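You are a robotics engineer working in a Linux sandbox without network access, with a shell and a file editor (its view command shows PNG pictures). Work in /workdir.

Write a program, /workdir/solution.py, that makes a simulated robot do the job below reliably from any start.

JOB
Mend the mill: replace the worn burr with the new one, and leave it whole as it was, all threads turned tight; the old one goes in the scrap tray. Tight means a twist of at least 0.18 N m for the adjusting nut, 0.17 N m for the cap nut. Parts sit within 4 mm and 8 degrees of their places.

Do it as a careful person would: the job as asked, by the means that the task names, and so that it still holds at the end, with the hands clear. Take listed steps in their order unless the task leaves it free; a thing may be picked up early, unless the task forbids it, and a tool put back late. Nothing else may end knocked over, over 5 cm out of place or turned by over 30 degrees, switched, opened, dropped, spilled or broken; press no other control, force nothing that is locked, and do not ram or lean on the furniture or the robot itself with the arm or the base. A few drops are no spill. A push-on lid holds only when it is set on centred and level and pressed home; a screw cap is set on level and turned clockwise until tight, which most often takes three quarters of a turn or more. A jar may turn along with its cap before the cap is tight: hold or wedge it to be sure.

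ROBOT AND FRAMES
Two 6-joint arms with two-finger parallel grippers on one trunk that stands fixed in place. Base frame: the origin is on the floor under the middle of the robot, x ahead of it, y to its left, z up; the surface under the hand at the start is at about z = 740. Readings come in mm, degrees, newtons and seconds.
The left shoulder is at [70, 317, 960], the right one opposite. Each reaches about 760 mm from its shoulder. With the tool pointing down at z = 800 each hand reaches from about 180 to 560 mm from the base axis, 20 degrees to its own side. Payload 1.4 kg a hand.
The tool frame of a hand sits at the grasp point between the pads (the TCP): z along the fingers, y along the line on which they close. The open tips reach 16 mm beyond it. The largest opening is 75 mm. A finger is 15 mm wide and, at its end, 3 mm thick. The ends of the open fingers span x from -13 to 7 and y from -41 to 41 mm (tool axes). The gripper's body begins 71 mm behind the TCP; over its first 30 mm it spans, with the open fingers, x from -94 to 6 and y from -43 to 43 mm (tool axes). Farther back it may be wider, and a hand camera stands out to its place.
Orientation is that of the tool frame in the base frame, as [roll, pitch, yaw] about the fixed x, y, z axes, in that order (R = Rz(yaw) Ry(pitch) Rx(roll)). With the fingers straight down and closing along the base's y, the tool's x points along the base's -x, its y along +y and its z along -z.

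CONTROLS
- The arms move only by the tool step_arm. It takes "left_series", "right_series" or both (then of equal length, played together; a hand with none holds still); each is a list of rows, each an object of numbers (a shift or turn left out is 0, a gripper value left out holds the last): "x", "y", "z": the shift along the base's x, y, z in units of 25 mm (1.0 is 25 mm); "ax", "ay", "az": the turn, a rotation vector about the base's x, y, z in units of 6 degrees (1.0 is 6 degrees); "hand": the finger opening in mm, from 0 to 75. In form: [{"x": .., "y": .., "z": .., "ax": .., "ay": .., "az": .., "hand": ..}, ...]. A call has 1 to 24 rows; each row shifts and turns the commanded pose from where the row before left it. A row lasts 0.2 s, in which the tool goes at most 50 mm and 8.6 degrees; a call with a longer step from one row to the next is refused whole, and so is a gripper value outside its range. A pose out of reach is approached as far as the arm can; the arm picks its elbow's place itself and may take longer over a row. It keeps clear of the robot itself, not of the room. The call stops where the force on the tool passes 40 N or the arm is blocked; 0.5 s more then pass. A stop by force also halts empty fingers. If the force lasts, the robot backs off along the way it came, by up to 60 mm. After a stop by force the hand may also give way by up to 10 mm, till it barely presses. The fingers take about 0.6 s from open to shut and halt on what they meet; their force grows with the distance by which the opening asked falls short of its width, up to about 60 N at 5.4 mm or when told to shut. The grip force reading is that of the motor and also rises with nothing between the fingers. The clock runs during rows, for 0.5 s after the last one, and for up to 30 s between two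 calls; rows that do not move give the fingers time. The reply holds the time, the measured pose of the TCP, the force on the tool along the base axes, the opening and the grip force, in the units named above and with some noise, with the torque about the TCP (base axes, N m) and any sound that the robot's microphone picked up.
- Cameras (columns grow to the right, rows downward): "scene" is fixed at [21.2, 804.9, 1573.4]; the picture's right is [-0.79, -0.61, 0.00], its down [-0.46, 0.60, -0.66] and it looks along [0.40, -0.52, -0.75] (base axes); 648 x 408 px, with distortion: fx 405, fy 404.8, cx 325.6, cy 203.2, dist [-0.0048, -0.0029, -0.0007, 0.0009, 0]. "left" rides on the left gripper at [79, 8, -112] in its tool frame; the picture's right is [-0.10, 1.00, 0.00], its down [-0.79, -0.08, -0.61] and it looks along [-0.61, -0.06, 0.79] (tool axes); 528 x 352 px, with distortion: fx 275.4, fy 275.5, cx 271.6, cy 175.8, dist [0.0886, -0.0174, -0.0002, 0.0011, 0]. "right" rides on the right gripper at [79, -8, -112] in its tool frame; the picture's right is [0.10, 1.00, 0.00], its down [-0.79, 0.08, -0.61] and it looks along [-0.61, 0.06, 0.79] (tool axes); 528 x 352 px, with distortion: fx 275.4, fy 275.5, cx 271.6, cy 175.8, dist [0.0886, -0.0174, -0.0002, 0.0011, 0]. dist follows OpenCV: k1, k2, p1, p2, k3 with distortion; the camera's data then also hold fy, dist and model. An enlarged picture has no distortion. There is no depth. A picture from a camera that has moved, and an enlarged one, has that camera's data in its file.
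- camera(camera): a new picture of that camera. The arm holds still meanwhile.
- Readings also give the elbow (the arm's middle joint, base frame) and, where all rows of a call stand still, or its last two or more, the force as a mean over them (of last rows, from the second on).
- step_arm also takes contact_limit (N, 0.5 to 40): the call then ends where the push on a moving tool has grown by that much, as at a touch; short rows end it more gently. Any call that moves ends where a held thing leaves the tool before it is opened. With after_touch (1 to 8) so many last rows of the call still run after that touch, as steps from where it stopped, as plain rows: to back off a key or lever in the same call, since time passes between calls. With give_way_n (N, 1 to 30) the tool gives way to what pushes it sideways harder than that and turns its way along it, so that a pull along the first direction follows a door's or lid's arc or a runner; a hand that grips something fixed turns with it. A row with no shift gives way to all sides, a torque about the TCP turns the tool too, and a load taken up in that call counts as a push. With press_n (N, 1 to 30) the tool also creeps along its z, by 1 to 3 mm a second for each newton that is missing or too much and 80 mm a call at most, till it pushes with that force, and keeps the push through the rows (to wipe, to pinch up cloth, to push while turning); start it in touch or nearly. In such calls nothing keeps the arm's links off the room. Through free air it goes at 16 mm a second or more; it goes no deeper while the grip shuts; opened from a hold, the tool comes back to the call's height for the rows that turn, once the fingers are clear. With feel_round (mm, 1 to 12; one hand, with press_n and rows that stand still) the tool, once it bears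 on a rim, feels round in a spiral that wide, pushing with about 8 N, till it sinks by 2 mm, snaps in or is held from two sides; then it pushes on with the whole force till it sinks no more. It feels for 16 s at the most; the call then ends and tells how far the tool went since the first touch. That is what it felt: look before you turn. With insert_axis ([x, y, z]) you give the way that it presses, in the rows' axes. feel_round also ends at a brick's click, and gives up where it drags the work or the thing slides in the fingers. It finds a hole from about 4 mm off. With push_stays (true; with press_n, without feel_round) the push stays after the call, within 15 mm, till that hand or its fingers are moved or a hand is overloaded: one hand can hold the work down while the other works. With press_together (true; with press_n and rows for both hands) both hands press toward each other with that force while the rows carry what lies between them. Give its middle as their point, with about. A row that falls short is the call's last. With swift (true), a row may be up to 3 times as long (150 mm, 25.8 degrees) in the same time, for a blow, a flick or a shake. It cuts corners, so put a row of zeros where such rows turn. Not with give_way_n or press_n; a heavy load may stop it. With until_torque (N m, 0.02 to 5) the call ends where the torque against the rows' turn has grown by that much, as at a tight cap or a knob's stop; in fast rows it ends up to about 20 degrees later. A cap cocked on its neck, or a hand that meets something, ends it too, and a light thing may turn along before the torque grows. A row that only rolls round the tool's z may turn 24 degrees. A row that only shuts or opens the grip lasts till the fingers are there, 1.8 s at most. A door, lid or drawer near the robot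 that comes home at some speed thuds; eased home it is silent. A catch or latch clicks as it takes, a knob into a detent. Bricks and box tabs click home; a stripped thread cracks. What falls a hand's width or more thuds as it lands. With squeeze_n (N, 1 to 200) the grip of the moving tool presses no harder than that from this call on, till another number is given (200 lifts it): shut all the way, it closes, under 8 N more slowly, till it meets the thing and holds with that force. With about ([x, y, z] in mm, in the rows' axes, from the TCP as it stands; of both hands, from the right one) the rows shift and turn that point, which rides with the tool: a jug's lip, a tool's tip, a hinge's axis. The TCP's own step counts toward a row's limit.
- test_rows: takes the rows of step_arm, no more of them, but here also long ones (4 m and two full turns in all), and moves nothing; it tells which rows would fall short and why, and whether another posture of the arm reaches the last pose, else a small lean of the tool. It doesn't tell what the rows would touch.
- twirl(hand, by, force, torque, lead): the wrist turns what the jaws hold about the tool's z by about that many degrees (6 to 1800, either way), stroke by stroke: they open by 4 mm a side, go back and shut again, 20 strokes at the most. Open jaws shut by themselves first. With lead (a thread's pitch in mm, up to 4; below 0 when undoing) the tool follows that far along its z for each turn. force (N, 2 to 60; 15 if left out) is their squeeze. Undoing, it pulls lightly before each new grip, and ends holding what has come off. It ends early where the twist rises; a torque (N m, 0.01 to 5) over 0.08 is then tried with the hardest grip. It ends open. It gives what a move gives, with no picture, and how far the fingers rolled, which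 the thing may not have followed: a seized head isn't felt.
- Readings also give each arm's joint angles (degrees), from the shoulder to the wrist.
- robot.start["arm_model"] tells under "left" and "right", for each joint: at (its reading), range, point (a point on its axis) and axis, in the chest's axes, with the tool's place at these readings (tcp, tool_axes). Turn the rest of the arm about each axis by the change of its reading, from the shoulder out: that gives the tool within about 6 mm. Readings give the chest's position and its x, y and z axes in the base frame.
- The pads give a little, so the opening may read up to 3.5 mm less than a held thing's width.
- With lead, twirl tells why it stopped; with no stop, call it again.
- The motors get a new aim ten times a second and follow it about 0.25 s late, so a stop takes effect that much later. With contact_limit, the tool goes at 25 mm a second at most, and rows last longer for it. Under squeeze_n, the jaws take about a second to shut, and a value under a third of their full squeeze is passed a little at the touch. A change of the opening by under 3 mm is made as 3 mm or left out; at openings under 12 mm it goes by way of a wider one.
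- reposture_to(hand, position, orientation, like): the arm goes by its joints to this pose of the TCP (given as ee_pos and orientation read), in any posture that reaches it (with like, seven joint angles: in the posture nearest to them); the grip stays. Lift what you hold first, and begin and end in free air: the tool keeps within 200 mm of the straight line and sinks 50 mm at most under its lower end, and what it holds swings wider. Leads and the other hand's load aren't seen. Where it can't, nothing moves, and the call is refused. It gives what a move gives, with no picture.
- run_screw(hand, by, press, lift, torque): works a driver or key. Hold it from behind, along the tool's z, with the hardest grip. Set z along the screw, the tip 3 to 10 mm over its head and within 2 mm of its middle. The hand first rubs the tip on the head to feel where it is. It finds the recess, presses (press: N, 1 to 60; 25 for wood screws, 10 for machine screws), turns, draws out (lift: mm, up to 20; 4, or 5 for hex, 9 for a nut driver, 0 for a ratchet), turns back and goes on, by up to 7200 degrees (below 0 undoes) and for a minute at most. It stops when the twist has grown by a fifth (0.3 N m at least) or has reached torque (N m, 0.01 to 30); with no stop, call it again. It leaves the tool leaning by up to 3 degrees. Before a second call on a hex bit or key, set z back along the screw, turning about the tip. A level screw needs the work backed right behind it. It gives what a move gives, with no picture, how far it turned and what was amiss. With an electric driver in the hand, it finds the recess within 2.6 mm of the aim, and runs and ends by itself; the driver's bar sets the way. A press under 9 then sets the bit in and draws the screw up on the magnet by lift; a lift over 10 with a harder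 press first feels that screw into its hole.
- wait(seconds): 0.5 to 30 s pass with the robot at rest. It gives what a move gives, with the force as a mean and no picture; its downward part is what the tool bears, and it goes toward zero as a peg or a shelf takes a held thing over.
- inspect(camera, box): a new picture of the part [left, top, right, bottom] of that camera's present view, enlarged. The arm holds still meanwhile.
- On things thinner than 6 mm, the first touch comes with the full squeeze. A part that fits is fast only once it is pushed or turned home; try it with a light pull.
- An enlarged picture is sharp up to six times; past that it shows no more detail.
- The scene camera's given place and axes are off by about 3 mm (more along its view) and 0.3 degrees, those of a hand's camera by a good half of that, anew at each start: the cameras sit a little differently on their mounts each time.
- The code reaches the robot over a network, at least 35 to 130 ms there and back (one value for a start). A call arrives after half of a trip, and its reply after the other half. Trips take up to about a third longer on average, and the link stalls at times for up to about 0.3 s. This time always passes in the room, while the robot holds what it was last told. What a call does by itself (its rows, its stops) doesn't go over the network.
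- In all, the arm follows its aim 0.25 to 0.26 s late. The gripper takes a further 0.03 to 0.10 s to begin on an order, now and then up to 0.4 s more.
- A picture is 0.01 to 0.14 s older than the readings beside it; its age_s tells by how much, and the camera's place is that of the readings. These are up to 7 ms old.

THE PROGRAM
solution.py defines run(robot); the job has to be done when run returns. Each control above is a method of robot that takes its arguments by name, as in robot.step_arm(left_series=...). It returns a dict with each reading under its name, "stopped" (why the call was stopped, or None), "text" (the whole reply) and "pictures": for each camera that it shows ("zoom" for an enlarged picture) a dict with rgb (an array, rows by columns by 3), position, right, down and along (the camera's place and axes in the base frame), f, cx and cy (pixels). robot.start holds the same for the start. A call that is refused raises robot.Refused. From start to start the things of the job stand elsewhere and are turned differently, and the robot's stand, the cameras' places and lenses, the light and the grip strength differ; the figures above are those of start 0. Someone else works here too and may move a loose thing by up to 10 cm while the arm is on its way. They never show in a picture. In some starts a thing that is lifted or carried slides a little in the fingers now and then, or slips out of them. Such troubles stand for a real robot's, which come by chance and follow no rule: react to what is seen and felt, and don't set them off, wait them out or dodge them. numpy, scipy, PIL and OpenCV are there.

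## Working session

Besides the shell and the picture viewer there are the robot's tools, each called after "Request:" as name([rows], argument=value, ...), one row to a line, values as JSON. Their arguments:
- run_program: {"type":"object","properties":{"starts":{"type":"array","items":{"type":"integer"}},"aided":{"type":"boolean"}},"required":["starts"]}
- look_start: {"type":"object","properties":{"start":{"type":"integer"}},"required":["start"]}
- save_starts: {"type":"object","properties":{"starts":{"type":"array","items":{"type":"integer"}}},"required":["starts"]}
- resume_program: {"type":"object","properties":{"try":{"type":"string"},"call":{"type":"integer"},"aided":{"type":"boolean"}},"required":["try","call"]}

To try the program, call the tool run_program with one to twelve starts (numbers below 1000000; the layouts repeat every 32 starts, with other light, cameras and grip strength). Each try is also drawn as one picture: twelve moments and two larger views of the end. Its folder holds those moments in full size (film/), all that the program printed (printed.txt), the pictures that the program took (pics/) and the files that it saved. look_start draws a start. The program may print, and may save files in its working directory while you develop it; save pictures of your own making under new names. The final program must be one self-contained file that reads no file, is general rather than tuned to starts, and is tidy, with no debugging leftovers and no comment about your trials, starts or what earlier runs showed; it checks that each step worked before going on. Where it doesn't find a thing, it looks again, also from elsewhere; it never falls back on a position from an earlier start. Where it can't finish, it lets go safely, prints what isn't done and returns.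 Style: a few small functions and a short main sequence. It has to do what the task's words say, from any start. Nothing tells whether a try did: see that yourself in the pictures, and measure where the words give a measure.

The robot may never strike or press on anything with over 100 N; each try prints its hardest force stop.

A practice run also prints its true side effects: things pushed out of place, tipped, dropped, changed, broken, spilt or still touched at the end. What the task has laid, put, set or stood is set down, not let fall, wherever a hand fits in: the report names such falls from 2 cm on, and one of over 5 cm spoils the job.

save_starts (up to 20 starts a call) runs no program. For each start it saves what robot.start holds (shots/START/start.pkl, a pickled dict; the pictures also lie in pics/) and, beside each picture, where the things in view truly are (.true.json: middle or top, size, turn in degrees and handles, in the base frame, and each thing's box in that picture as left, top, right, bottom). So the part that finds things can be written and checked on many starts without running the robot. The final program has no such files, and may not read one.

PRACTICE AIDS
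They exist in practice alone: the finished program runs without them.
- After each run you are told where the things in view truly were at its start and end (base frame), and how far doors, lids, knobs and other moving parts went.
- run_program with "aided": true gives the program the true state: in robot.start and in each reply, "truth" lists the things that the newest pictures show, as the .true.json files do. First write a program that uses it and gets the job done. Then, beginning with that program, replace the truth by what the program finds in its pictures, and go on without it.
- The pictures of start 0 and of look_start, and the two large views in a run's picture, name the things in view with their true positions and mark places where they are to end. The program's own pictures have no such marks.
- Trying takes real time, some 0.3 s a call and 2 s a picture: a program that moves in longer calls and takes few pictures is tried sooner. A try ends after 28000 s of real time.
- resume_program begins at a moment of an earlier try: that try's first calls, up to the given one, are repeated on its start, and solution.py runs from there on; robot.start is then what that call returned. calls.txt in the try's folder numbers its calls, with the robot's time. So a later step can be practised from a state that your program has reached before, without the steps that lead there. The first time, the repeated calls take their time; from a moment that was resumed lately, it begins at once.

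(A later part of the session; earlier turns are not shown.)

```bash
cd /workdir; sed -n 480,900p dev/core.py
```

```text
    def solve(self, pose, joints, errors):
        """The joint readings for a pose, found from those given; None where it is out of reach."""
        for _ in range(25):
            T, J = self.chain(joints, errors)
            miss = difference(pose, T)
            if norm(miss) < 0.02:
                return joints
            step = np.linalg.solve(J.T @ J + 0.002 * np.eye(6), J.T @ miss)
            joints = joints + step * min(1, 25 / np.abs(step).max())
        return None

    def joints(self):
        rough = self['joint angles'][self.JOINTS]
        T, J = self.chain(rough, np.zeros(18))
        return rough + np.linalg.solve(J.T @ J + 0.002 * np.eye(6), J.T @ difference(self.read, T))

    def pose(self):
        return self.chain(self.joints(), self.errors)[0]

    def call(self, control, **arguments):
        try:
            self.note(getattr(self.robot, control)(**arguments))
        except self.robot.Refused as refusal:
            raise Setback(str(refusal)) from refusal
        return self.reading

    def play(self, rows, opening=None, **options):
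        """Runs rows of shifts (mm) and turns (degrees); tells why they stopped, if they did."""
        for k in range(0, len(rows), 24):
            if self.call('step_arm', **{f'{self.side}_series': series(rows[k:k + 24], opening)}, **options)['stopped']:
                return self.reading['stopped']

    def rows(self, poses):
        """One row for each true pose."""
        joints, aims = self.joints(), [self.read]
        for pose in poses:
            joints = self.solve(pose, joints, self.errors)
            if joints is None:
                raise Setback(f'the {self.side} arm cannot reach {pose[:3, 3].round()}')
            aims.append(self.chain(joints, np.zeros(18))[0])
        return [difference(b, a) for a, b in zip(aims, aims[1:])]

    def go(self, pose, speed=40, within=None, **options):
        """Goes straight to a true pose, at so many mm a row; with within, corrects till it is that near."""
        for attempt in range(7 if within else 1):
            now = self.pose()
            shift, angle = norm(difference(pose @ frame(PINCH), now @ frame(PINCH)).reshape(2, 3), axis=1)
            if attempt and max(shift, angle) < within:
                break
            rows = self.rows(between(now, pose, int(max(shift / speed, angle / 7)) + 1))
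            stopped = self.play(np.multiply(rows, 0.8 if attempt else 1), **options)
            if stopped:
                raise Setback(stopped)

    def circle(self, by, about, rise=0, **options):
        """Turns the hand round the vertical through a point; tells how far it got, and whether it was stopped."""
        start, count = self.pose(), int(abs(by) / 7) + 1
        stopped = self.play(self.rows(raised(turned(start, by * k / count, about), rise * k / count)
                                      for k in range(1, count + 1)), **options)
        return difference(self.pose(), start)[5], stopped

    def bearing(self, point):
        x, y, _ = point - self.points[0] - self.errors[12:15]
        return np.degrees(np.arctan2(y, x))

    def distance(self, points):
        return norm((points - self.points[0] - self.errors[12:15])[..., :2], axis=-1)

    def reaches(self, pose):
        joints = self.solve(pose, np.r_[-self.bearing(pose[:3, 3]), self.zero[1:]], self.errors)
        return joints is not None and (np.abs(joints[:, None] - self.range.mean(1)[:, None]) < np.diff(self.range) / 2 - 3).all() \
            and joints[2] + min(self.errors[2], 0) > 40

    def spares_robot(self, poses):
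        """Whether the hand can go through these poses without meeting the robot itself."""
        reply = self.robot.test_rows(**{f'{self.side}_series': series(self.rows(poses))})
        return not reply.get(f'{self.side} hand would fall short')

    def above(self, pose):
        """The pose at travelling height, tipped ahead and drawn in as far as the reach demands."""
        tipped = pose @ frame(PINCH, turn([0, min(lean_of(pose) - 5, 0), 0])) @ frame(-PINCH)
        high = raised(tipped, max(TABLE + 225 - apply(pose, PINCH)[2], 0))
        inward = turn(self.bearing(pose[:3, 3]) * UP) @ [-1, 0, 0]
        return next(filter(self.reaches, (frame(back * inward) @ high for back in range(0, 400, 15))), high)

    def travel(self, pose, opening=None):
        self.go(self.above(self.pose()))
        self.go(self.above(pose), opening=opening)
        self.go(pose, 25)

    def lookout(self, radius, bearing):
        """A high pose from which the hand's camera sees much of the table."""
        place = self.points[0] * [1, 1, 0] + turn(self.sign * bearing * UP) @ [radius, 0, TABLE + 260]
        return pinch(place, self.sign * bearing, radius / 11 - 16)

    def grip(self, opening, squeeze=30):
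        self.play([np.zeros(6)], opening, squeeze_n=squeeze)

    def look(self, point=None, radius=0):
        """A picture from the hand's camera; with a point, enlarged to that radius around it."""
        if point is None:
            picture = self.robot.camera(camera=self.side)['pictures'][self.side]
        else:
            point = apply(inv(self.pose() @ self.mount), point)
            half = np.array([1.5, 1]) * np.clip(radius * self.wide.picture['f'] / norm(point - self.wide.pose[:3, 3]), 30, 170)
            middle = np.clip(self.wide.pixels(point), half, self.wide.size - half)
            box = np.int32(np.r_[middle - half, middle + half]).tolist()
            picture = self.robot.inspect(camera=self.side, box=box)['pictures']['zoom']
        view = View(picture)
        self.read = view.pose @ inv(self.wide.pose)
        view.pose = self.pose() @ self.mount @ self.wide.pose
        view.screens.append(Placed([Gripper(self['gripper_width'])], self.pose()))
        return view

    def find_mount(self, view):
        """Corrects the camera's place on the hand by where the fingers show."""
        fit = view.fit([Gripper(self['gripper_width'], -1)], np.eye(4), give(2.5, 0.1), reach=5)
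        if fit.quality > 0.8:
            self.mount = inv(fit.pose)
        return fit.quality > 0.8

    def calibrate(self, view, shapes, T, pivot=(0, 0, 130)):
        """Corrects the arm's errors by where the view shows shapes that are known to be at pose T."""
        spread = self.spread.copy()
        spread[6:12], spread[:, 6:12] = 0, 0
        spread[6:12, 6:12] = np.eye(6) * PLAY ** 2
        hand, J = self.chain(self.joints(), self.errors)
        H = np.hstack([J, J, np.eye(6, 3), np.eye(6, 3) @ hand[:3, :3]])
        H[:3] += np.radians(np.cross(H[3:].T, apply(T, pivot) - hand[:3, 3])).T
        H = -np.kron(np.eye(2), T[:3, :3].T) @ H
        far = norm(apply(T, pivot) - view.pose[:3, 3]) > 230
        expected = H @ spread @ H.T + (give(3, 1) if far else give(0.2, 0.03))
        fit = view.refine(shapes, T, expected, pivot, min(45, 3 * np.sqrt(expected.diagonal().max())))
        if fit.quality < 0.62 or fit.count < (110 if far else 35):
            return False
        self.maha = np.sqrt(fit.change @ inv(expected) @ fit.change)
        gain = spread @ H.T @ inv(expected)
        play, self.errors[6:12] = self.errors[6:12].copy(), 0
        self.errors += gain @ (fit.change + H[:, 6:12] @ play)
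        self.spread = spread - gain @ (expected - fit.spread) @ gain.T
        self.calibrated = True
        return True


# ---------------------------------------------------------------- the job

LOOKOUTS = [(260, -20), (260, -50), (260, 12), (260, 45), (170, 0), (170, -40), (390, -35), (390, -10), (390, -55), (390, 20)]
REST = (260, 45)
LEANS = (15, 20, 10, 25, 5, 30, 0, 35, 40, 44, 48, 51, -10, -20, -30)
ROOMY, TIGHT = (20, 10, 3), (0, -3, -6)  # margins round the balls that enclose the hand
TIPPINGS = ((0, -30, 42), (180, 42, -30))  # the hand's heading on a fallen part, its lean before and after
SPAN = 50  # half of a turning stroke, in degrees
HAND = np.array([(82, 0, -120, 32), (-44, 22, -100, 52), (-44, -22, -100, 52), (-44, 0, -170, 50), (-44, 0, -240, 48),
                 (-78, 28, -87, 23), (-78, -28, -87, 23), (-22, 26, -48, 28), (-22, -26, -48, 28), (-9, 24, -15, 17),
                 (-9, -24, -15, 17), (-1, 19, 9, 9), (-1, -19, 9, 9)])  # balls that enclose the hand: x, y, z, radius


class Job:
    """What is known of the table, and the steps of the work."""

    def __init__(self, robot):
        self.arms = [Arm(robot, side) for side in ('left', 'right')]
        self.arm = self.arms[0]  # the one in use
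        self.loose = {}  # the poses of the things on the table
        self.stack = {part: frame(part.seat * UP) for part in (WORN, SPACER, NUT, COVER, CRANK, CAP)}  # the poses on the mill
        self.held = {}  # the pose in the hand
        self.bare = np.zeros(GRID.shape[:2], bool)
        self.crank_yaw = None  # on the mill, as it was found
        self.drag = 0  # the torque that the joints' friction shows while a nut runs freely
        self.variant = 0  # changes with each setback, so that the next go differs a little

    def pose(self, thing):
        if thing in self.held:
            return self.arm.pose() @ self.held[thing]
        return self.loose[MILL] @ self.stack[thing] if thing in self.stack else self.loose[thing]

    def note(self, thing, pose, where):
        """Keeps a thing's pose among the loose, the stacked or the held."""
        for poses in (self.loose, self.stack, self.held):
            poses.pop(thing, None)
        base = self.loose[MILL] if where is self.stack else self.arm.pose() if where is self.held else np.eye(4)
        where[thing] = inv(base) @ pose

    def others(self, *things):
        known = [*self.loose, *self.held, *(self.stack if MILL in self.loose else ())]
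        return [other for other in known if other not in things]

    def form(self, thing):
        """The thing itself, or the form in which it lies after a fall."""
        return next((form for form in thing.forms if form in self.others()), thing)

    def use(self, arm):
        if arm is not self.arm:
            self.arm.travel(self.arm.lookout(*REST))
            self.arm = arm

    # ------------------------------------------------------------ finding things

    def screens(self, *things):
        return [Placed(other.shapes, self.pose(other)) for other in self.others(*things)]

    def look(self, point, radius, *things):
        """An enlarged view of some things, screened by all the others."""
        view = self.arm.look(point, radius)
        view.screens += self.screens(*things)
        return view

    def mill_shapes(self, with_cover=True):
        return MILL.shapes + [Placed(part.shapes, pose, with_cover and part is COVER) for part, pose in self.stack.items()]

    def sight_mill(self, with_cover=True):
        """Calibrates the arm on the mill, if that shows where it should. The cover, which has some play
        on the shaft, counts as a landmark either in the first or in the second attempt."""
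        point = apply(self.loose[MILL], 110 * UP)
        radius = 45 + 0.15 * norm(point - apply(self.arm.pose(), EYE)) + 35 * (COVER in self.held)
        view = self.look(point, radius, MILL, *self.stack)
        return any(self.arm.calibrate(view, self.mill_shapes(shown), self.loose[MILL]) for shown in (with_cover, not with_cover))

    def visit_mill(self):
        """Calibrates the arm from above the mill; tells whether that worked."""
        hub = apply(self.loose[MILL], CRANK.seat * UP)
        for back, aside in ((70, 0), (90, 20), (90, -20), (120, 0)):
            heading = self.arm.bearing(hub) + aside
            self.arm.travel(self.arm.above(pinch(hub + turn(heading * UP) @ [-back, 0, 0], heading, 15)), 75)
            if self.sight_mill():
                return True
        return False

    def solids(self, *things):
        """Points that fill all that is known, but for these things."""
        return np.vstack([np.empty((0, 3))] + [apply(self.pose(other), other.solid) for other in self.others(*things)])

    def spot(self, thing, wide, best=0.65):
        """The form and the pose of a thing that shows on the table in a wide view, with a fit better than best; else None."""
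        hidden, small, spotted = [thing, *self.stack] if thing is MILL else thing.forms, thing.colour == 'other', None
        spread = give((20, 20, 4), 0.5, 10) if self.arm.calibrated else give(25, 4, 10)
        known = self.solids(*hidden) if small else np.empty((0, 3))
        for place in wide.blobs(thing.colour, thing.middle[2], thing.radius, known):
            middle = place + thing.middle
            if best > 0.82 or (small and not wide.shows(middle[None])[0]) or thing.dark == (not wide.is_dark(middle)):
                continue
            radius = 12 + max(1.8 * thing.radius, thing.solid[:, 0].max())
            view = self.look(middle, radius, *hidden)
            if small:
                view.screens.clear()
            for form in thing.forms:
                guesses = [upright(place, yaw) for yaw in range(0, form.period or 1, 12)]
                fit = view.recognise(self.mill_shapes() if thing is MILL else form.shapes, guesses, spread, form.middle,
                                     6 + 0.5 * thing.radius)
                if fit.quality > best + 0.03 * (form is not thing) and fit.count > min(35 + 1.5 * thing.radius, 115):
                    eye = view.pose[:3, 3]
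                    sight = apply(fit.pose, form.middle) - eye
                    depth = (TABLE + form.middle[2] - eye[2]) / sight[2] if self.arm.calibrated else 1
                    best, spotted = fit.quality, (form, upright(eye + depth * sight - form.middle, yaw_of(fit.pose)))
        return spotted

    def get_bearings(self):
        """Calibrates the arm on the mill: from a lookout that shows it, then from near by. The first arm places the mill."""
        arm, first = self.arm, MILL not in self.loose
        for lookout in LOOKOUTS:
            arm.travel(arm.lookout(*lookout), 0)
            spotted = self.spot(MILL, arm.look(), 0.65 if first else 0.56)
            if spotted:
                self.loose.setdefault(MILL, raised(spotted[1], TABLE - spotted[1][2, 3]))
                arm.errors[12:14] = (self.loose[MILL] - spotted[1])[:2, 3]
                self.sight_mill()
                if self.visit_mill() or arm.calibrated:
                    return
                arm.errors[12:14] = 0
                if first:
                    del self.loose[MILL]

    def scan(self, things, least=0.65):
        """Notes the bare table in view, and those of the things that show; returns the others."""
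        self.sight_mill()
        wide = self.arm.look()
        bare = cv2.copyMakeBorder(np.float32(wide.masks()['bare'])[1:-1, 1:-1], 1, 1, 1, 1, cv2.BORDER_CONSTANT)
        self.bare |= sample(bare, wide.pixels(GRID)) > 0.5
        spotted = {thing: self.spot(thing, wide, least) for thing in things}
        for thing, (form, pose) in filter(lambda pair: pair[1], spotted.items()):
            before = self.loose.pop(self.form(thing), pose)
            quarters = round((yaw_of(before) - yaw_of(pose)) / 90) * (thing is MILL)
            self.loose[form] = turned(pose, 90 * quarters, pose[:3, 3])
        return [thing for thing in things if not spotted[thing]]

    def search(self, thing):
        """Looks for a thing from above where the hand is, then from one lookout after another: first for a clear
        sight of it, then for any. Tells whether it showed."""
        last = self.loose.get(self.form(thing), frame((450, 0, TABLE)))[:3, 3]
        lookouts = [(arm, arm.lookout(*lookout)) for arm in self.arms for lookout in LOOKOUTS]
        lookouts.sort(key=lambda pair: norm(apply(pair[1], (-120, 0, 260)) - last) + 150 * (pair[0] is not self.arm))
        for least, (arm, pose) in product((0.73, 0.6), [(self.arm, self.arm.above(self.arm.pose())), *lookouts]):
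            self.use(arm)
            arm.travel(pose, 0)
            if not self.scan([thing], least):
                return True
        return False

    def find(self, thing):
        if not self.search(thing):
            raise Trouble(f'the {thing.name} is nowhere to be seen')

    def survey(self):
        """Finds the mill, the new burr, the tray and the free room; the arm nearer to the mill will work on it."""
        missing = [NEW, TRAY]
        for arm in self.arms:
            arm.find_mount(arm.wide)
            arm.travel(arm.lookout(*REST), 0)
        for arm in self.arms * 2:
            if not arm.calibrated:
                self.use(arm)
                self.get_bearings()
                for lookout in LOOKOUTS[:4] * arm.calibrated:
                    arm.travel(arm.lookout(*lookout), 0)
                    missing = self.scan(missing)
        if MILL not in self.loose:
            raise Trouble('the mill is nowhere to be seen')
        self.arms = sorted((arm for arm in self.arms if arm.calibrated), key=lambda arm: arm.distance(self.axis(0)))
        for thing in missing:
            self.find(thing)
        self.use(self.arms[0])

    def crank_error(self, yaw):
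        """Looks which way the crank points on the mill; returns the turn from there to that yaw."""
        hub, hanging = self.axis(CRANK.seat), np.eye(4) if CAP in self.stack else SAG
        for _ in range(3):
            if self.visit_mill():
                guesses = [upright(hub, guess) @ hanging for guess in range(0, 360, 10)]
                fit = self.look(hub, 115, CRANK).recognise(CRANK.shapes, guesses, give(1, 3, 8), CRANK.middle, 0)
                if fit.quality > 0.65:
                    self.note(CRANK, fit.pose, self.stack)
                    return wrap(yaw - yaw_of(fit.pose))
        raise Setback('the crank does not show on the mill')

    def crank_home(self):
        return yaw_of(self.loose[MILL]) + self.crank_yaw

    def measure(self, part, doubt):
        """Takes a close look at a part that should be within so many mm of its noted pose."""
        pose, on_mill = self.pose(part), part in self.stack
        if on_mill and not self.sight_mill(part is not COVER):
            raise Setback('the mill is not where it was')
        view = self.look(apply(pose, 0.7 * part.hold), part.radius + 12 + 2 * doubt, part)
        tilt = 3 if on_mill and part is CRANK else 0.4
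        spread = give((0.5, 0.5, doubt) if on_mill else doubt, tilt, 4 if part.period else 0.01)
        fit = view.recognise(part.shapes, [pose], spread, part.middle, 0 if on_mill else 2 * doubt)
        sunk = on_mill and not part.seat - 3 < fit.pose[2, 3] - TABLE < part.mouth + 5
        if sunk or fit.quality < (0.4 if on_mill else 0.55):
            raise Setback(f'the {part.name} is not where it should be')
        self.note(part, fit.pose, self.stack if on_mill else self.loose)
        return norm((fit.pose - pose)[:3, 3])

    def check_grip(self, part):
        """Sees how a part sits in the fingers now; tells whether that was clear."""
        self.feel_grip(part)
        pose = self.pose(part)
        view = self.look(apply(pose, 0.7 * part.hold), part.radius + 14, part)
        yaw = 4 if part.period else 0.01
        firm = view.recognise(part.shapes, [pose], give(1.5, 1.5, yaw), part.hold, 2)
        slid = view.recognise(part.shapes, [pose @ upright(part.hold, 0) @ frame(R=turn([0, tilt, 0])) @ frame(-part.hold)
                                            for tilt in (0, -12, 12)], give((4, 1, 4), 8, yaw), part.hold, 7)
        fit = slid if slid.quality > firm.quality + 0.1 else firm
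        if fit.quality > 0.55:
            self.note(part, fit.pose, self.held)
        return fit.quality > 0.55

    def feel_grip(self, part):
        if not -4.5 < self.arm['gripper_width'] - part.width < 2:
            raise Setback(f'the {part.name} is not in the fingers')

    # ------------------------------------------------------------ planning

    def on_mill(self, pose):
        return norm((pose - self.loose[MILL])[:2, 3]) < 30

    def lift(self, pose):
        """How far a part has to rise from this pose before it may move sideways."""
        return TABLE + TIP + 15 - pose[2, 3] if self.on_mill(pose) else 40

    def allows(self, arm, part, pose, grasp, obstacles, margin):
        """Whether the arm can take or leave the part at this pose, touching nothing else."""
        low, near = pose @ grasp, raised(upright(pose[:3, 3], yaw_of(pose)) @ grasp, self.lift(pose))
        if self.on_mill(pose):
            ends = (-SPAN, SPAN) if part.pitch else (0,)
            steepest = 26 if arm.distance(pose[:3, 3]) < 460 else 36
            return -1 < lean_of(grasp) < steepest and all(arm.reaches(turned(hand, by, pose[:3, 3])) for by in ends
                                                          for hand in (near, low, raised(low, self.lift(pose))))
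        if not (arm.reaches(low) and arm.reaches(near)):
            return False
        high = arm.above(near)
        balls = np.array([apply(hand, HAND[:, :3]) for hand in [low, *between(low, near, 2), *between(near, high, 8)]])
        if (obstacles.query(balls)[0] < HAND[:, 3] + margin).any():
            return False
        if balls[..., 0].min() < 240:
            self.use(arm)
            return arm.spares_robot([high, near, low])
        return True

    def stance(self, arm, part, pose, grasp, margin, yaw=None, exact=False):
        """The pose turned so that the arm can work there: facing it, or with the part as near that yaw as may be."""
        facing, sweep = arm.bearing(pose[:3, 3]) - yaw_of(grasp) - 180, 80 if margin in ROOMY else 140
        yaw, exact = (facing + (0, 20, -20)[self.variant], False) if yaw is None else (yaw, exact)
        yaws = sorted(facing + np.arange(-sweep, sweep + 1, 10), key=lambda other: abs(wrap(other - yaw)))
        obstacles = cKDTree(self.solids(part))
        poses = (turned(pose, other - yaw_of(pose), pose[:3, 3]) for other in [yaw] + yaws * (not exact))
        return next((pose for pose in poses if self.allows(arm, part, pose, grasp, obstacles, margin)), None)

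    def free_places(self, arm, part, grasp, taker, margin):
        """Poses on the bare table where the arm can leave the part for the taker, the handiest first."""
        room = 4 * cv2.distanceTransform(cv2.medianBlur(np.uint8(self.bare), 5), cv2.DIST_L2, 5)
        places, obstacles = GRID[::4, ::4][room[::4, ::4] > 55], cKDTree(self.solids(part))
        cost = np.maximum(*(np.abs(one.distance(places) - 360) for one in (arm, taker))) \
            + 0.2 * norm(places - self.loose[MILL][:3, 3], axis=1)
        for place in places[np.argsort(cost)]:
            for aside in (0, 25, -25):
                pose = upright(place, arm.bearing(place) + aside - yaw_of(grasp) - 180)
                body = apply(pose, part.solid)
                if sample(room, (body[None, :, :2] - GRID[0, 0, :2]) / 4).min() > 25 and obstacles.query(body)[0].min() > 40 \
                        and self.allows(arm, part, pose, grasp, obstacles, margin) \
                        and (taker is arm or self.stance(taker, part, pose, pinch(part.hold, 0, 20), margin) is not None):
                    yield pose
```

```bash
cd /workdir; sed -n 900,1298p dev/core.py
```

```text
                    yield pose

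    def destination(self, arm, part, grasp, goal=None, taker=None, margin=10):
        """The pose at which the arm can leave the part at its goal (None for anywhere on the table), else None."""
        if goal is MILL:
            yaw = self.crank_home() if part is CRANK else None
            return self.stance(arm, part, raised(self.loose[MILL], part.seat), grasp, margin, yaw)
        if goal is TRAY:
            return self.stance(arm, part, raised(self.loose[TRAY], 4), grasp, margin)
        return next(self.free_places(arm, part, grasp, taker or arm, margin), None)

    def plan(self, part, goal):
        """An arm, its grasp, and the poses at which it takes and leaves the part. Where no arm can take it
        to its goal, that is a place on the way; the goal that is reached comes last."""
        worker, pose = self.arms[0], self.pose(part)
        taker = min(self.arms, key=lambda arm: arm.distance(self.loose[TRAY][:3, 3])) if goal is TRAY else worker
        ways = [(reached, margin) for margins in (ROOMY, TIGHT) for reached in dict.fromkeys([goal, None]) for margin in margins]
        for (reached, margin), lean in product(ways, LEANS[self.variant:] + LEANS[:self.variant]):
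            for arm in self.arms[:1 if part in self.stack or reached is MILL else 2]:
                behind = part is CRANK and abs(wrap(yaw_of(pose) - arm.bearing(pose[:3, 3]))) > 90
                grasp = pinch(part.hold, 180 * behind, lean)
                source = self.stance(arm, part, pose, grasp, margin, yaw_of(pose) if part.period else None, part in self.loose)
                target = None if source is None else self.destination(arm, part, grasp, reached, taker, max(margin, 3))
                if target is not None:
                    return arm, grasp, source, target, reached
        raise Setback(f'no arm can move the {part.name}')

    def plan_tipping(self, form):
        """An arm, its grasp on a fallen part, the pose at which it takes that, and the grasp's tipped counterpart."""
        pose = self.pose(form)
        ways = [(slack, margin) for margins in (ROOMY, TIGHT) for slack in range(0, 50, 7) for margin in margins]
        for (slack, margin), arm, (heading, first, last) in product(ways, self.arms, TIPPINGS):
            grasp = pinch(form.hold, heading, first + slack * np.sign(last))
            source = self.stance(arm, form, pose, grasp, margin, yaw_of(pose) if form.period else None, True)
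            if source is not None:
                return arm, grasp, source, pinch(form.hold, heading, last)
        raise Setback(f'no arm can take the {form.name}')

    # ------------------------------------------------------------ handling

    def slide(self, part, line, step, end, firmness=13):
        """Steps the held part up or down the vertical through a pose, till its foot is that far above the pose
        or it resists. Returns its height, and, if it resists, how far the hand lags behind its aim."""
        lag, short, (x, y, height) = 0, 0, (self.pose(part) - line)[:3, 3]
        while (end - height) * step > 0:
            play = 1 if short > 0.35 * abs(step) else 0.8 / max(np.hypot(x, y), 0.8)
            self.arm.go(frame([x * play, y * play, height + step]) @ line @ inv(self.held[part]), 3)
            self.feel_grip(part)
            aim, (x, y, height) = height + step, (self.pose(part) - line)[:3, 3]
            short = (aim - height) * np.sign(step)
            lag = max(0, lag + short)
            if lag > (7 if step < 0 and self.arm['contact_force'][2] > 9 else firmness):
                return height, lag
        return height, 0

    def ease(self, rise):
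        self.arm.play([np.r_[rise * UP, 0, 0, 0] / 2] * 2 * bool(rise))

    def close_on(self, part, squeeze):
        self.arm.grip(0, squeeze)
        self.feel_grip(part)

    def approach(self, part, source, grasp):
        """Brings the open fingers down round a part, and sees where exactly that is."""
        arm, on_mill = self.arm, part in self.stack
        if not part.period:
            self.note(part, source, self.stack if on_mill else self.loose)
        arm.travel(raised(self.pose(part) @ grasp, self.lift(source)), part.width + 14)
        if on_mill:
            self.sight_mill()
        else:
            self.measure(part, 8)
        arm.go(raised(self.pose(part) @ grasp, 20), 15, within=2)
        arm.go(self.pose(part) @ grasp, 6, within=1.5)
        self.measure(part, 2)

    def take(self, part, source, grasp):
        """Pinches a part and lifts it clear; a nut is unscrewed first."""
        arm, on_mill = self.arm, part in self.stack
        if on_mill and part is CRANK:
            self.swing_crank(yaw_of(source), 6)
        self.approach(part, source, grasp)
        if on_mill and part.pitch:
            return self.unscrew(part, yaw_of(source), grasp)
        arm.go(self.pose(part) @ grasp, 6, within=0.8)
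        self.close_on(part, part.squeeze)
        if not self.draw_up(part):
            raise Setback(f'the {part.name} sticks')

    def draw_up(self, part):
        """Lifts the pinched part clear; tells whether it came."""
        pose, where = self.pose(part), self.stack if part in self.stack else self.loose
        line = upright(pose[:3, 3], yaw_of(pose))
        self.note(part, pose, self.held)
        if where is self.stack:
            height, lag = self.slide(part, line, 6, 10)
            if lag:
                self.ease(-0.7 * lag)
                self.note(part, pose, where)
                return False
            self.slide(part, line, 10, self.lift(line) - 8)
        self.arm.go(raised(line, self.lift(line)) @ inv(self.held[part]), 6)
        self.check_grip(part)
        return True

    def let_go(self, part, where):
        pose = self.pose(part)
        self.arm.grip(part.width + 14)
        self.note(part, upright(pose[:3, 3], yaw_of(pose)), where)
        self.arm.go(raised(self.arm.pose(), self.lift(pose)), 10)

    def hover(self, part, target):
        self.arm.travel(raised(target, 40) @ inv(self.held[part]))
        self.feel_grip(part)

    def lower(self, part, target, askew=False):
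        """Lowers the held part till it bears on the table or the tray, and lets it go. Held askew, it may bear early."""
        leeway, firmness = (32, 10) if askew else (14, 13)
        self.arm.go(raised(target, leeway + 6) @ inv(self.held[part]), 8)
        height, lag = self.slide(part, target, -5, -30, firmness)
        if height > leeway or not lag:
            self.bare[norm(GRID - target[:3, 3], axis=-1) < 20] = False
            raise Setback(f'the {part.name} does not come to stand')
        self.ease(lag)
        self.let_go(part, self.loose)

    def set_down(self, part, target):
        self.hover(part, target)
        self.check_grip(part)
        self.lower(part, target)
        self.measure(part, 4)

    def check_tray(self, point):
        """Makes sure that the tray, and no bare table, lies all round a point."""
        view = self.look(point, 60, TRAY)
        ring = np.array([point + turn(angle * UP) @ [radius, 0, 0] for angle in range(0, 360, 10) for radius in (21, 26)])
        ring, masks = view.pixels(ring[view.shows(ring)]), view.masks()
        if len(ring) < 10 or share(masks['bare'], ring) > 0.15 or share(masks['red'], ring) < 0.15:
            raise Setback('the scrap tray is not where it was')

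    def put_in_tray(self, part, target):
        self.hover(part, target)
        self.check_grip(part)
        self.check_tray(target[:3, 3])
        self.lower(part, target)
        self.measure(part, 4)
        self.check_tray(self.pose(part)[:3, 3])

    def tip_up(self, part):
        """Takes a fallen part and lets it down with the wrist tipped, so that it rolls toward upright."""
        form = self.form(part)
        arm, grasp, source, tipped = self.plan_tipping(form)
        target = self.destination(arm, form, tipped)
        if target is None:
            raise Setback(f'there is no room to stand the {part.name} up')
        self.use(arm)
        self.take(form, source, grasp)
        arm.go(arm.above(arm.pose()))
        self.held[form] = inv(tipped)
        self.hover(form, target)
        self.lower(form, target, askew=True)
        self.find(part)

    def put_on(self, part, target):
        """Threads the held part on the shaft and lowers it to its seat; a nut is screwed down."""
        line = turned(target, SPAN * bool(part.pitch), target[:3, 3])
        tip, bottom = TIP - part.seat, part.mouth - part.seat
        self.arm.travel(raised(line, tip + 15) @ inv(self.held[part]))
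        for nudge in ((0, 0, 0), (0, 0, 0), (1, 0, 0), (-1, 0, 0)):
            self.arm.go(raised(line, tip + 15) @ inv(self.held[part]), 6)
            if not (self.sight_mill() and self.check_grip(part)):
                raise Setback(f'the {part.name} cannot be aimed at the shaft')
            self.arm.go(raised(line, tip + 6) @ inv(self.held[part]), 4, within=1)
            self.sight_mill()
            self.arm.go(raised(line, tip + 2) @ frame(nudge) @ inv(self.held[part]), 3, within=0.6)
            height, lag = self.slide(part, line, -5, bottom - 7)
            if lag and height < bottom + 2.5 and norm((self.pose(part) - line)[:2, 3]) < 3:
                break
            self.ease(lag)
            self.slide(part, line, 10, tip)
        else:
            raise Setback(f'the {part.name} does not go on the shaft')
        if part.pitch:
            return self.screw(part, yaw_of(target))
        self.ease(0.8 * lag)
        self.let_go(part, self.stack)
        self.note(part, line @ SAG if part is CRANK else line, self.stack)
        if self.measure(part, 2) > 3:
            raise Setback(f'the {part.name} is not down on its seat')

    # ------------------------------------------------------------ turning

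    def regrip(self, nut, yaw, grasp, squeeze, look=False):
        """Opens the fingers, takes the hand round to that yaw and pinches the nut again."""
        self.arm.grip(nut.width + 11)
        self.note(nut, upright(self.axis(self.stack[nut][2, 3]), yaw), self.stack)
        if look:
            self.arm.go(raised(self.pose(nut) @ grasp, 1))
            self.measure(nut, 1.5)
            self.note(nut, upright(self.axis(np.clip(self.stack[nut][2, 3], nut.seat, nut.mouth)), yaw), self.stack)
        self.arm.go(self.pose(nut) @ grasp, within=1)
        self.close_on(nut, squeeze)

    def axis(self, height):
        return apply(self.loose[MILL], height * UP)

    def twist(self, nut, by, press=0, **options):
        """Turns the pinched nut along its thread; tells whether a rise in the torque stopped it."""
        self.ease(-press)
        done, stopped = self.arm.circle(by, self.axis(0), by / 360 * nut.pitch, **options)
        self.stack[nut][2, 3] += done / 360 * nut.pitch
        self.note(nut, turned(self.pose(nut), done, self.axis(0)), self.stack)
        return bool(stopped)

    def unscrew(self, nut, yaw, grasp):
        for stroke in range(45):
            self.regrip(nut, yaw - SPAN, grasp, 200 if stroke % 6 == 0 else 35, look=stroke % 6 == 5)
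            self.twist(nut, 2 * SPAN)
            if self.stack[nut][2, 3] > nut.mouth - 0.1 * nut.pitch:
                self.stack[nut][2, 3] = nut.mouth
                if self.draw_up(nut):
                    if nut is CAP:
                        self.stack[CRANK] = upright(CRANK.seat * UP, yaw_of(self.stack[CRANK])) @ SAG
                    return
        raise Trouble(f'the {nut.name} does not come off')

    def screw(self, nut, yaw):
        """Runs the held nut down from the start of its thread to its seat."""
        grasp, drag = pinch(nut.hold, 0, lean_of(self.arm.pose())), []
        self.note(nut, upright(self.axis(nut.mouth), yaw + SPAN), self.stack)
        self.twist(nut, -2 * SPAN)
        self.ease(8)
        for stroke in range(45):
            self.regrip(nut, yaw + SPAN, grasp, 30, look=stroke % 6 == 3)
            press = 7 * (stroke < 4 or self.stack[nut][2, 3] > nut.mouth - nut.pitch)
            stopped = self.twist(nut, -2 * SPAN, press, until_torque=0.15)
            if not stopped:
                drag.append(self.arm['wrist_torque'][2])
                self.ease(press)
            if self.stack[nut][2, 3] < nut.seat + (1 if stopped else -0.5):
                self.drag = np.median(drag)
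                return self.let_go(nut, self.stack)
        raise Setback(f'the {nut.name} does not run down its thread')

    def seize(self, nut, aside):
        """Comes down on a nut in the mill and pinches it hard, the hand turned aside by that much."""
        _, grasp, source, *_ = self.plan(nut, MILL)
        self.approach(nut, source, grasp)
        self.regrip(nut, yaw_of(source) + aside, grasp, 200)

    def swing_crank(self, yaw, within):
        """Turns the loose crank by its knob till it points that way."""
        arm = self.arm
        for _ in range(7):
            by = self.crank_error(yaw)
            if abs(by) < within:
                return
            by, knob = np.clip(by, -60, 60), apply(self.pose(CRANK), KNOB)
            hands = (pinch(knob, arm.bearing(knob) - by / 2, lean) for lean in (15, 20, 25, 30, 35, 40, 45))
            hand = next((hand for hand in hands if all(arm.reaches(raised(turned(hand, k * by, self.axis(0)), 45))
                                                       for k in (0, 1))), None)
            if hand is None:
                break
            arm.travel(raised(hand, 45), 44)
            self.sight_mill()
            arm.go(hand, 8, within=1.5)
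            arm.grip(0, 10)
            arm.circle(by, self.axis(0), 2 * (CAP not in self.stack))
            arm.grip(44)
            arm.go(raised(arm.pose(), 40), 10)
        raise Setback('the crank does not turn to where it should point')

    # ------------------------------------------------------------ whole steps

    def empty_hand(self, form):
        """Sets down what the fingers still hold, or notes where it was lost; opens them and draws them clear."""
        self.arm.call('wait', seconds=1)
        if form in self.held:
            pose = self.pose(form)
            if abs(self.arm['gripper_width'] - form.width + 1) < 4:
                self.arm.go(raised(self.arm.pose(), max(self.lift(pose), 0)), 6)
                target = self.destination(self.arm, form, inv(self.held[form]))
                if target is None:
                    raise Trouble(f'there is no room to set the {form.name} down')
                self.hover(form, target)
                return self.lower(form, target, askew=True)
            if self.on_mill(pose) and pose[2, 3] < TABLE + TIP - 3:
                self.note(form, upright(self.axis(form.mouth), yaw_of(pose)), self.stack)
            else:
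                self.note(form, upright([*pose[:2, 3], TABLE], yaw_of(pose)), self.loose)
        self.arm.grip(np.clip(self.arm['gripper_width'], form.width + 14, 75))
        self.arm.go(raised(self.arm.pose(), np.clip(TABLE + TIP + 30 - self.arm.pose()[2, 3], 0, 50)), 10)

    def recover(self, part):
        """Empties the hand after a setback, and finds the part and where it belongs again."""
        self.empty_hand(self.form(part))
        if part not in self.stack and not self.search(part):
            lost_at = self.pose(self.form(part))
            if not self.on_mill(lost_at):
                raise Trouble(f'the {part.name} is nowhere to be seen')
            self.note(part, upright(self.axis(part.mouth), yaw_of(lost_at)), self.stack)
        if part is WORN:
            self.find(TRAY)
        self.use(self.arms[0])
        if not self.visit_mill():
            self.find(MILL)

    def carry(self, part, goal):
        """Takes a part to its goal (None for anywhere on the table) or a step nearer to it; tells whether it is there."""
        if self.form(part) is not part:
            return self.tip_up(part)
        arm, grasp, source, target, reached = self.plan(part, goal)
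        self.use(arm)
        self.take(part, source, grasp)
        {MILL: self.put_on, TRAY: self.put_in_tray, None: self.set_down}[reached](part, target)
        return reached is goal

    def examine(self, crank):
        """Notes which way the crank points."""
        self.crank_yaw = -self.crank_error(yaw_of(self.loose[MILL]))
        return crank in self.stack

    def remove(self, part):
        return self.carry(part, None)

    def scrap(self, part):
        return self.carry(part, TRAY)

    def fit(self, part):
        return self.carry(part, MILL)

    def point(self, crank):
        """Turns the crank, while it is loose, to about where it pointed at first."""
        self.swing_crank(self.crank_home(), 15)
        return crank in self.stack

    def tighten(self, nut):
        """Turns a nut on in small steps till the torque, less the joints' own drag, stands well above what tight means.
        Tells whether it got so far, and is on its seat."""
        self.seize(nut, SPAN)
        start, torques = self.arm.pose(), [0]
        for row in self.arm.rows(turned(start, -by, self.axis(0)) for by in range(3, 2 * SPAN, 3)):
            self.arm.play([row, np.zeros(6), np.zeros(6)])
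            torques.append(self.arm['wrist_torque'][2] - self.drag)
            if np.mean(torques[-2:]) > 0.3:
                break
        self.let_go(nut, self.stack)
        self.measure(nut, 2)
        return np.convolve(torques, [0.5, 0.5]).max() > 0.25 and self.stack[nut][2, 3] < nut.seat + 1.5

    def lock(self, cap):
        """Tightens the cap nut with the crank pointing as at first. Running down, the nut drags the crank along."""
        if abs(self.crank_error(self.crank_home())) > 4:
            self.seize(cap, -25)
            self.twist(cap, 50)
            self.let_go(cap, self.stack)
            self.swing_crank(self.crank_home(), 2.5)
        return self.tighten(cap) and abs(self.crank_error(self.crank_home())) < 5

    def persist(self, step, part):
        """Repeats a step till it tells that it is done, and recovers from its setbacks."""
        upset, self.variant = False, 0
        for _ in range(16):
            try:
                if upset:
                    self.recover(part)
                upset = False
                if step(part):
                    return
            except Setback as setback:
                print(f'Another go: {setback}.')
                upset, self.variant = True, (self.variant + 1) % 3
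        raise Trouble(f'the {part.name} resists all goes')

    def finish(self):
        """Lets go of whatever is in the hand, and takes the hand away."""
        try:
            self.empty_hand(next(iter(self.held), NUT))
            self.arm.travel(self.arm.lookout(*REST))
        except Trouble as trouble:
            print(f'Letting go where the hand is: {trouble}.')
            self.arm.play([np.r_[-12 * UP, 0, 0, 0]] * 24 * len(self.held), contact_limit=10)
            self.arm.grip(75)
            self.arm.play([np.r_[20 * UP, 0, 0, 0]] * 4)


def run(robot):
    job = Job(robot)
    steps = [(job.examine, CRANK), *((job.remove, part) for part in (CAP, CRANK, COVER, NUT, SPACER)), (job.scrap, WORN),
             (job.fit, NEW), (job.fit, SPACER), (job.fit, NUT), (job.tighten, NUT),
             (job.fit, COVER), (job.fit, CRANK), (job.point, CRANK), (job.fit, CAP), (job.lock, CAP)]
    try:
        job.survey()
        while steps:
            job.persist(*steps[0])
            del steps[0]
    except Trouble as trouble:
        print(f'Stopped: {trouble}. Not done:', ', '.join(f'{step.__name__} the {part.name}' for step, part in steps))
    job.finish()
```

```bash
cd /workdir; cat dev/wrap.py; cat dev/lg.sh dev/fn.sh dev/tr.py; cat /tmp/t1.py; ls runs | tail -30
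```

```text
"""dev wrapper: logs what core does"""
import sys,time,pickle,traceback;sys.path.insert(0,'/workdir/dev')
import core;from core import *;import tools;from tools import Proxy,draw
import numpy as np
hook=tools.hook;hook(core)
LOG=dict(robot=None,views=[],job=None)
NAMES={MILL:'coffee mill',NEW:'burr',WORN:'worn burr',SPACER:'spacer sleeve',NUT:'adjusting nut',COVER:'copper hopper cover',CRANK:'crank handle',CAP:'cap nut',TRAY:'scrap'}
def nm(shapes):
    if isinstance(shapes[0],Gripper): return 'grip'
    for t in NAMES:
        for k,f in enumerate(t.forms):
            if shapes is f.shapes: return (t.name.split()[-1] if t not in(CAP,) else 'cap')+(str(k) if k else '')
    return 'mill'
DEPTH=[0]
LOGF=open('log.txt','a')
def P(*a): print('#%d t%.0f'%(LOG['robot'].n,LOG['robot'].t),' '*DEPTH[0],*a,flush=True,file=LOGF)
ofit=View.fit;orec=View.recognise;INREC=[0]
def keep(v,name,f):
    k=len(LOG['views']);LOG['views'].append(1)
    im=draw(v,1.5);cv2.putText(im,f"#{LOG['robot'].n} {name} q{f.quality:.2f}",(5,25),0,.8,(0,255,255),2)
    cv2.imwrite(f"v{LOG['robot'].n:04d}_{k:03d}_{name}.jpg",im)
    P('see',name,'q%.2f'%f.quality,f.change.round(1),'n',len(v.all[-1]['u']) if v.all else 0)
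def dump(kind,v,shapes,a,k,f):
    pickle.dump((kind,nm(shapes),LOG['robot'].n,v.picture,v.pose,v.screens,shapes,a,k,tuple(f),dict(LOG['robot'].truth)),FITF);FITF.flush()
FITF=open('fits.pkl','ab')
def spy(name,tag):
    old=getattr(View,name)
    def g(s,shapes,*a,**k):
        INREC[0]+=1
        try: f=old(s,shapes,*a,**k)
        finally: INREC[0]-=1
        if name=='fit' and s.last: s.last['fit']=f
        if not INREC[0]:
            s.all=[L for L in getattr(s,'all',[]) if L.get('fit') is f]
            keep(s,nm(shapes)+tag,f);dump(name,s,shapes,a,k,f)
        return f
    setattr(View,name,g)
spy('fit','F');spy('recognise','');spy('refine','C')
def short(x):
    if isinstance(x,Thing): return x.name
    if isinstance(x,Arm): return x.side
    if isinstance(x,dict): return '{}'
    if isinstance(x,np.ndarray) and x.shape==(4,4): return f'{x[:3,3].round(1)}y{yaw_of(x):.0f}t{np.degrees(np.arccos(min(1,abs(x[2,2])))):.0f}'
    if isinstance(x,(tuple,list)): return '('+', '.join(map(short,x))+')'
    if isinstance(x,(float,np.floating)): return '%.2f'%x
    return str(x)
def trace(cls,name,state=False):
    old=getattr(cls,name)
    def f(s,*a,**k):
        if cls is Job: LOG['job']=s
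        P(name,*map(short,a),*[f'{n}={short(v)}' for n,v in k.items()]);DEPTH[0]+=1
        try: r=old(s,*a,**k)
        finally: DEPTH[0]-=1
        A=s.arm if cls is Job else s
        if r is not None or state: P('=>',short(r),*([ 'F',A['contact_force'],A['wrist_torque'],'w',A['gripper_width']] if state else []))
        return r
    f.__name__=name;setattr(cls,name,f)
for n in 'survey crank_error seize lock search tip_up plan_tipping check_tray empty_hand get_bearings plan take draw_up put_in_tray let_go set_down put_on unscrew screw tighten swing_crank recover carry'.split():
    if hasattr(Job,n): trace(Job,n)
for n in 'slide twist close_on'.split(): trace(Job,n,True)
ocal=Arm.calibrate
def cal(s,*a,**k):
    r=ocal(s,*a,**k)
    if r and s.maha>4: P('maha %.1f'%s.maha)
    return r
Arm.calibrate=cal
THINGS=[f for t in NAMES for f in t.forms]
class Pk(pickle.Pickler):
    def persistent_id(s,o):
        if isinstance(o,Thing): return THINGS.index(o)
        if isinstance(o,Proxy): return 'robot'
class Un(pickle.Unpickler):
    def persistent_load(s,i): return LOG['robot'] if i=='robot' else THINGS[i]
def checkpoint(job,tag):
    r=LOG['robot'];P('CHECKPOINT',r.all,tag)
    with open(f'ck{r.all}.pkl','wb') as f: Pk(f).dump((job,r.n,r.all,r.truth))
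def restore(path):
    job,n,al,tr=Un(open(path,'rb')).load();r=LOG['robot'];r.n,r.all,r.truth=n,al,tr;LOG['job']=job
    return job
def before(cls,name,fn):
    old=getattr(cls,name)
    def f(s,*a,**k):
        fn(s,*a,**k);return old(s,*a,**k)
    f.__name__=name;setattr(cls,name,f)
def after(cls,name,fn):
    old=getattr(cls,name)
    def f(s,*a,**k):
        r=old(s,*a,**k);fn(s,*a,**k);return r
    f.__name__=name;setattr(cls,name,f)
before(Job,'persist',lambda j,st,p: checkpoint(j,st.__name__+' '+p.name))
before(Job,'recover',lambda j,p: checkpoint(j,'recover '+p.name))
def crank_truth(j,nut,*a,**k):
    if nut is CAP and j.crank_yaw is not None and NEW in j.stack:
        r=LOG['robot'];r.camera(camera='scene');t=r.truth
        if 'crank handle' in t: P('TRUTH crank',t['crank handle']['yaw'],t['crank handle']['tilt'],'cap z',t['cap nut']['foot_top_z'],'mill',t['coffee mill']['yaw'])
def watch_crank():
    for n in('twist','tighten'): after(Job,n,crank_truth)
    before(Job,'screw',crank_truth)
def go(robot,main=None):
    robot=LOG['robot']=Proxy(robot);robot.out=LOGF;robot.calls=open('steps.txt','w');t=time.time()
    try: (main or core.run)(robot)
    except Exception as e: traceback.print_exc(file=LOGF);print('FAILED',repr(e))
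    P('END real %.0fs cpu %.0fs'%(time.time()-t,time.process_time()))
def tilt_truth(j,part):
    r=LOG['robot'];t=r.truth.get(NAMES[part]);P('TRUTH',part.name,t and (t['centre'],t['tilt']),'seen as',part.forms.index(j.form(part)))
def topple(j,part,k):
    """experiment: let a part fall over"""
    pose=j.pose(part)
    hold,heads=(KNOB,(90,-90)) if part is CRANK else (part.hold,(0,))
    for (first,last),arm,h in product([(42,-30),(35,-30)] if k%2==0 else [(-20,48),(-10,48),(0,48),(42,-30)],j.arms,heads):
        grasp=pinch(hold,h,first);src=j.stance(arm,part,pose,grasp,10,yaw_of(pose) if part is CRANK else None,True)
        if src is None: continue
        tipped=pinch(hold,h,last);tg=j.destination(arm,part,tipped,None,arm)
        if tg is not None: break
    else: return P('NO TOPPLE')
    j.use(arm);w=part.width
    if part is CRANK: part.width=26
    try:
        j.take(part,src,grasp);arm.go(arm.above(arm.pose()));j.held[part]=inv(tipped)
        arm.travel(raised(tg,35+20*k)@tipped);j.let_go(part,j.loose)
    finally: part.width=w
    j.note(part,tg,j.loose);arm.call('wait',seconds=2)
def right(j,part):
    def step(p):
        tilt_truth(j,p)
        if j.form(p) is p: return True
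        j.tip_up(p)
    step.__name__='right'
    try: j.find(part);j.persist(step,part)
    except Trouble as e: P('GAVEUP',e);j.empty_hand(j.form(part));return False
    return True
#!/bin/bash
# condensed log: lg.sh run from-pattern lines
awk "/$2/{p=1} p" /workdir/runs/$1/log.txt | grep -v -E "twist|close_on|=> False F|=> None F|=> True$" | sed 's/  */ /g; s/\[ /[/g' | cut -c1-${4:-120} | head -${3:-60}
S () 
{ 
    awk -v a=$2 -v b=$3 '$1>=a && $1<=b' runs/$1/steps.txt | sed 's/  */ /g; s/\[ /[/g; s/-0\. /0 /g; s/ 0\. / 0 /g' | cut -c1-135
}
L () 
{ 
    awk -v a=$2 -v b=$3 '{n=substr($1,2)+0} n>=a && n<=b' runs/$1/log.txt | grep -v -E "CHECK|millC|q0.[0-4]|close_on|=> None|=> True|draw_up|let_go" | sed 's/  */ /g; s/\[ /[/g' | cut -c1-140
}
import sys,pickle;sys.path.insert(0,'/workdir/dev')
import core
def gen(run):
    f=open(f'/workdir/runs/{run}/fits.pkl','rb')
    while True:
        try: yield pickle.load(f)
        except EOFError: return
if __name__=='__main__':
    run,a,b=sys.argv[1],int(sys.argv[2]),int(sys.argv[3]);last=None
    for kind,nm,n,pic,pose,screens,shapes,aa,kw,f,truth in gen(run):
        if a<=n<=b:
            s=[(truth[k].get('centre'),truth[k]['yaw'],truth[k].get('tilt')) for k in sys.argv[4:] if k in truth]
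            if s!=last: print(n,nm,s)
            last=s
import sys,os;sys.path.insert(0,'/workdir/dev');os.chdir('/tmp')
from wrap import *
import wrap as W
class R:
    n=0;all=0;t=0;truth={}
    def test_rows(s,**k): return {}
LOG['robot']=R()
j=restore('/workdir/runs/036_start84/ck1087.pkl');j.variant=0
j.use=lambda a:None
for arm in j.arms: arm.spares_robot=lambda p:True
t=time.time();r=j.plan(CAP,MILL);print(short(r),lean_of(r[1]),time.time()-t)
035_start77
035_start79
035_start82
035_start83
035_start85
035_start87
036_start114
036_start69
036_start71
036_start73
036_start84
036_start88
036_start89
036_start90
036_start92
036_start93
036_start94
036_start95
037_start100
037_start101
037_start102
037_start103
037_start104
037_start105
037_start106
037_start107
037_start108
037_start84
037_start93
037_start94
```

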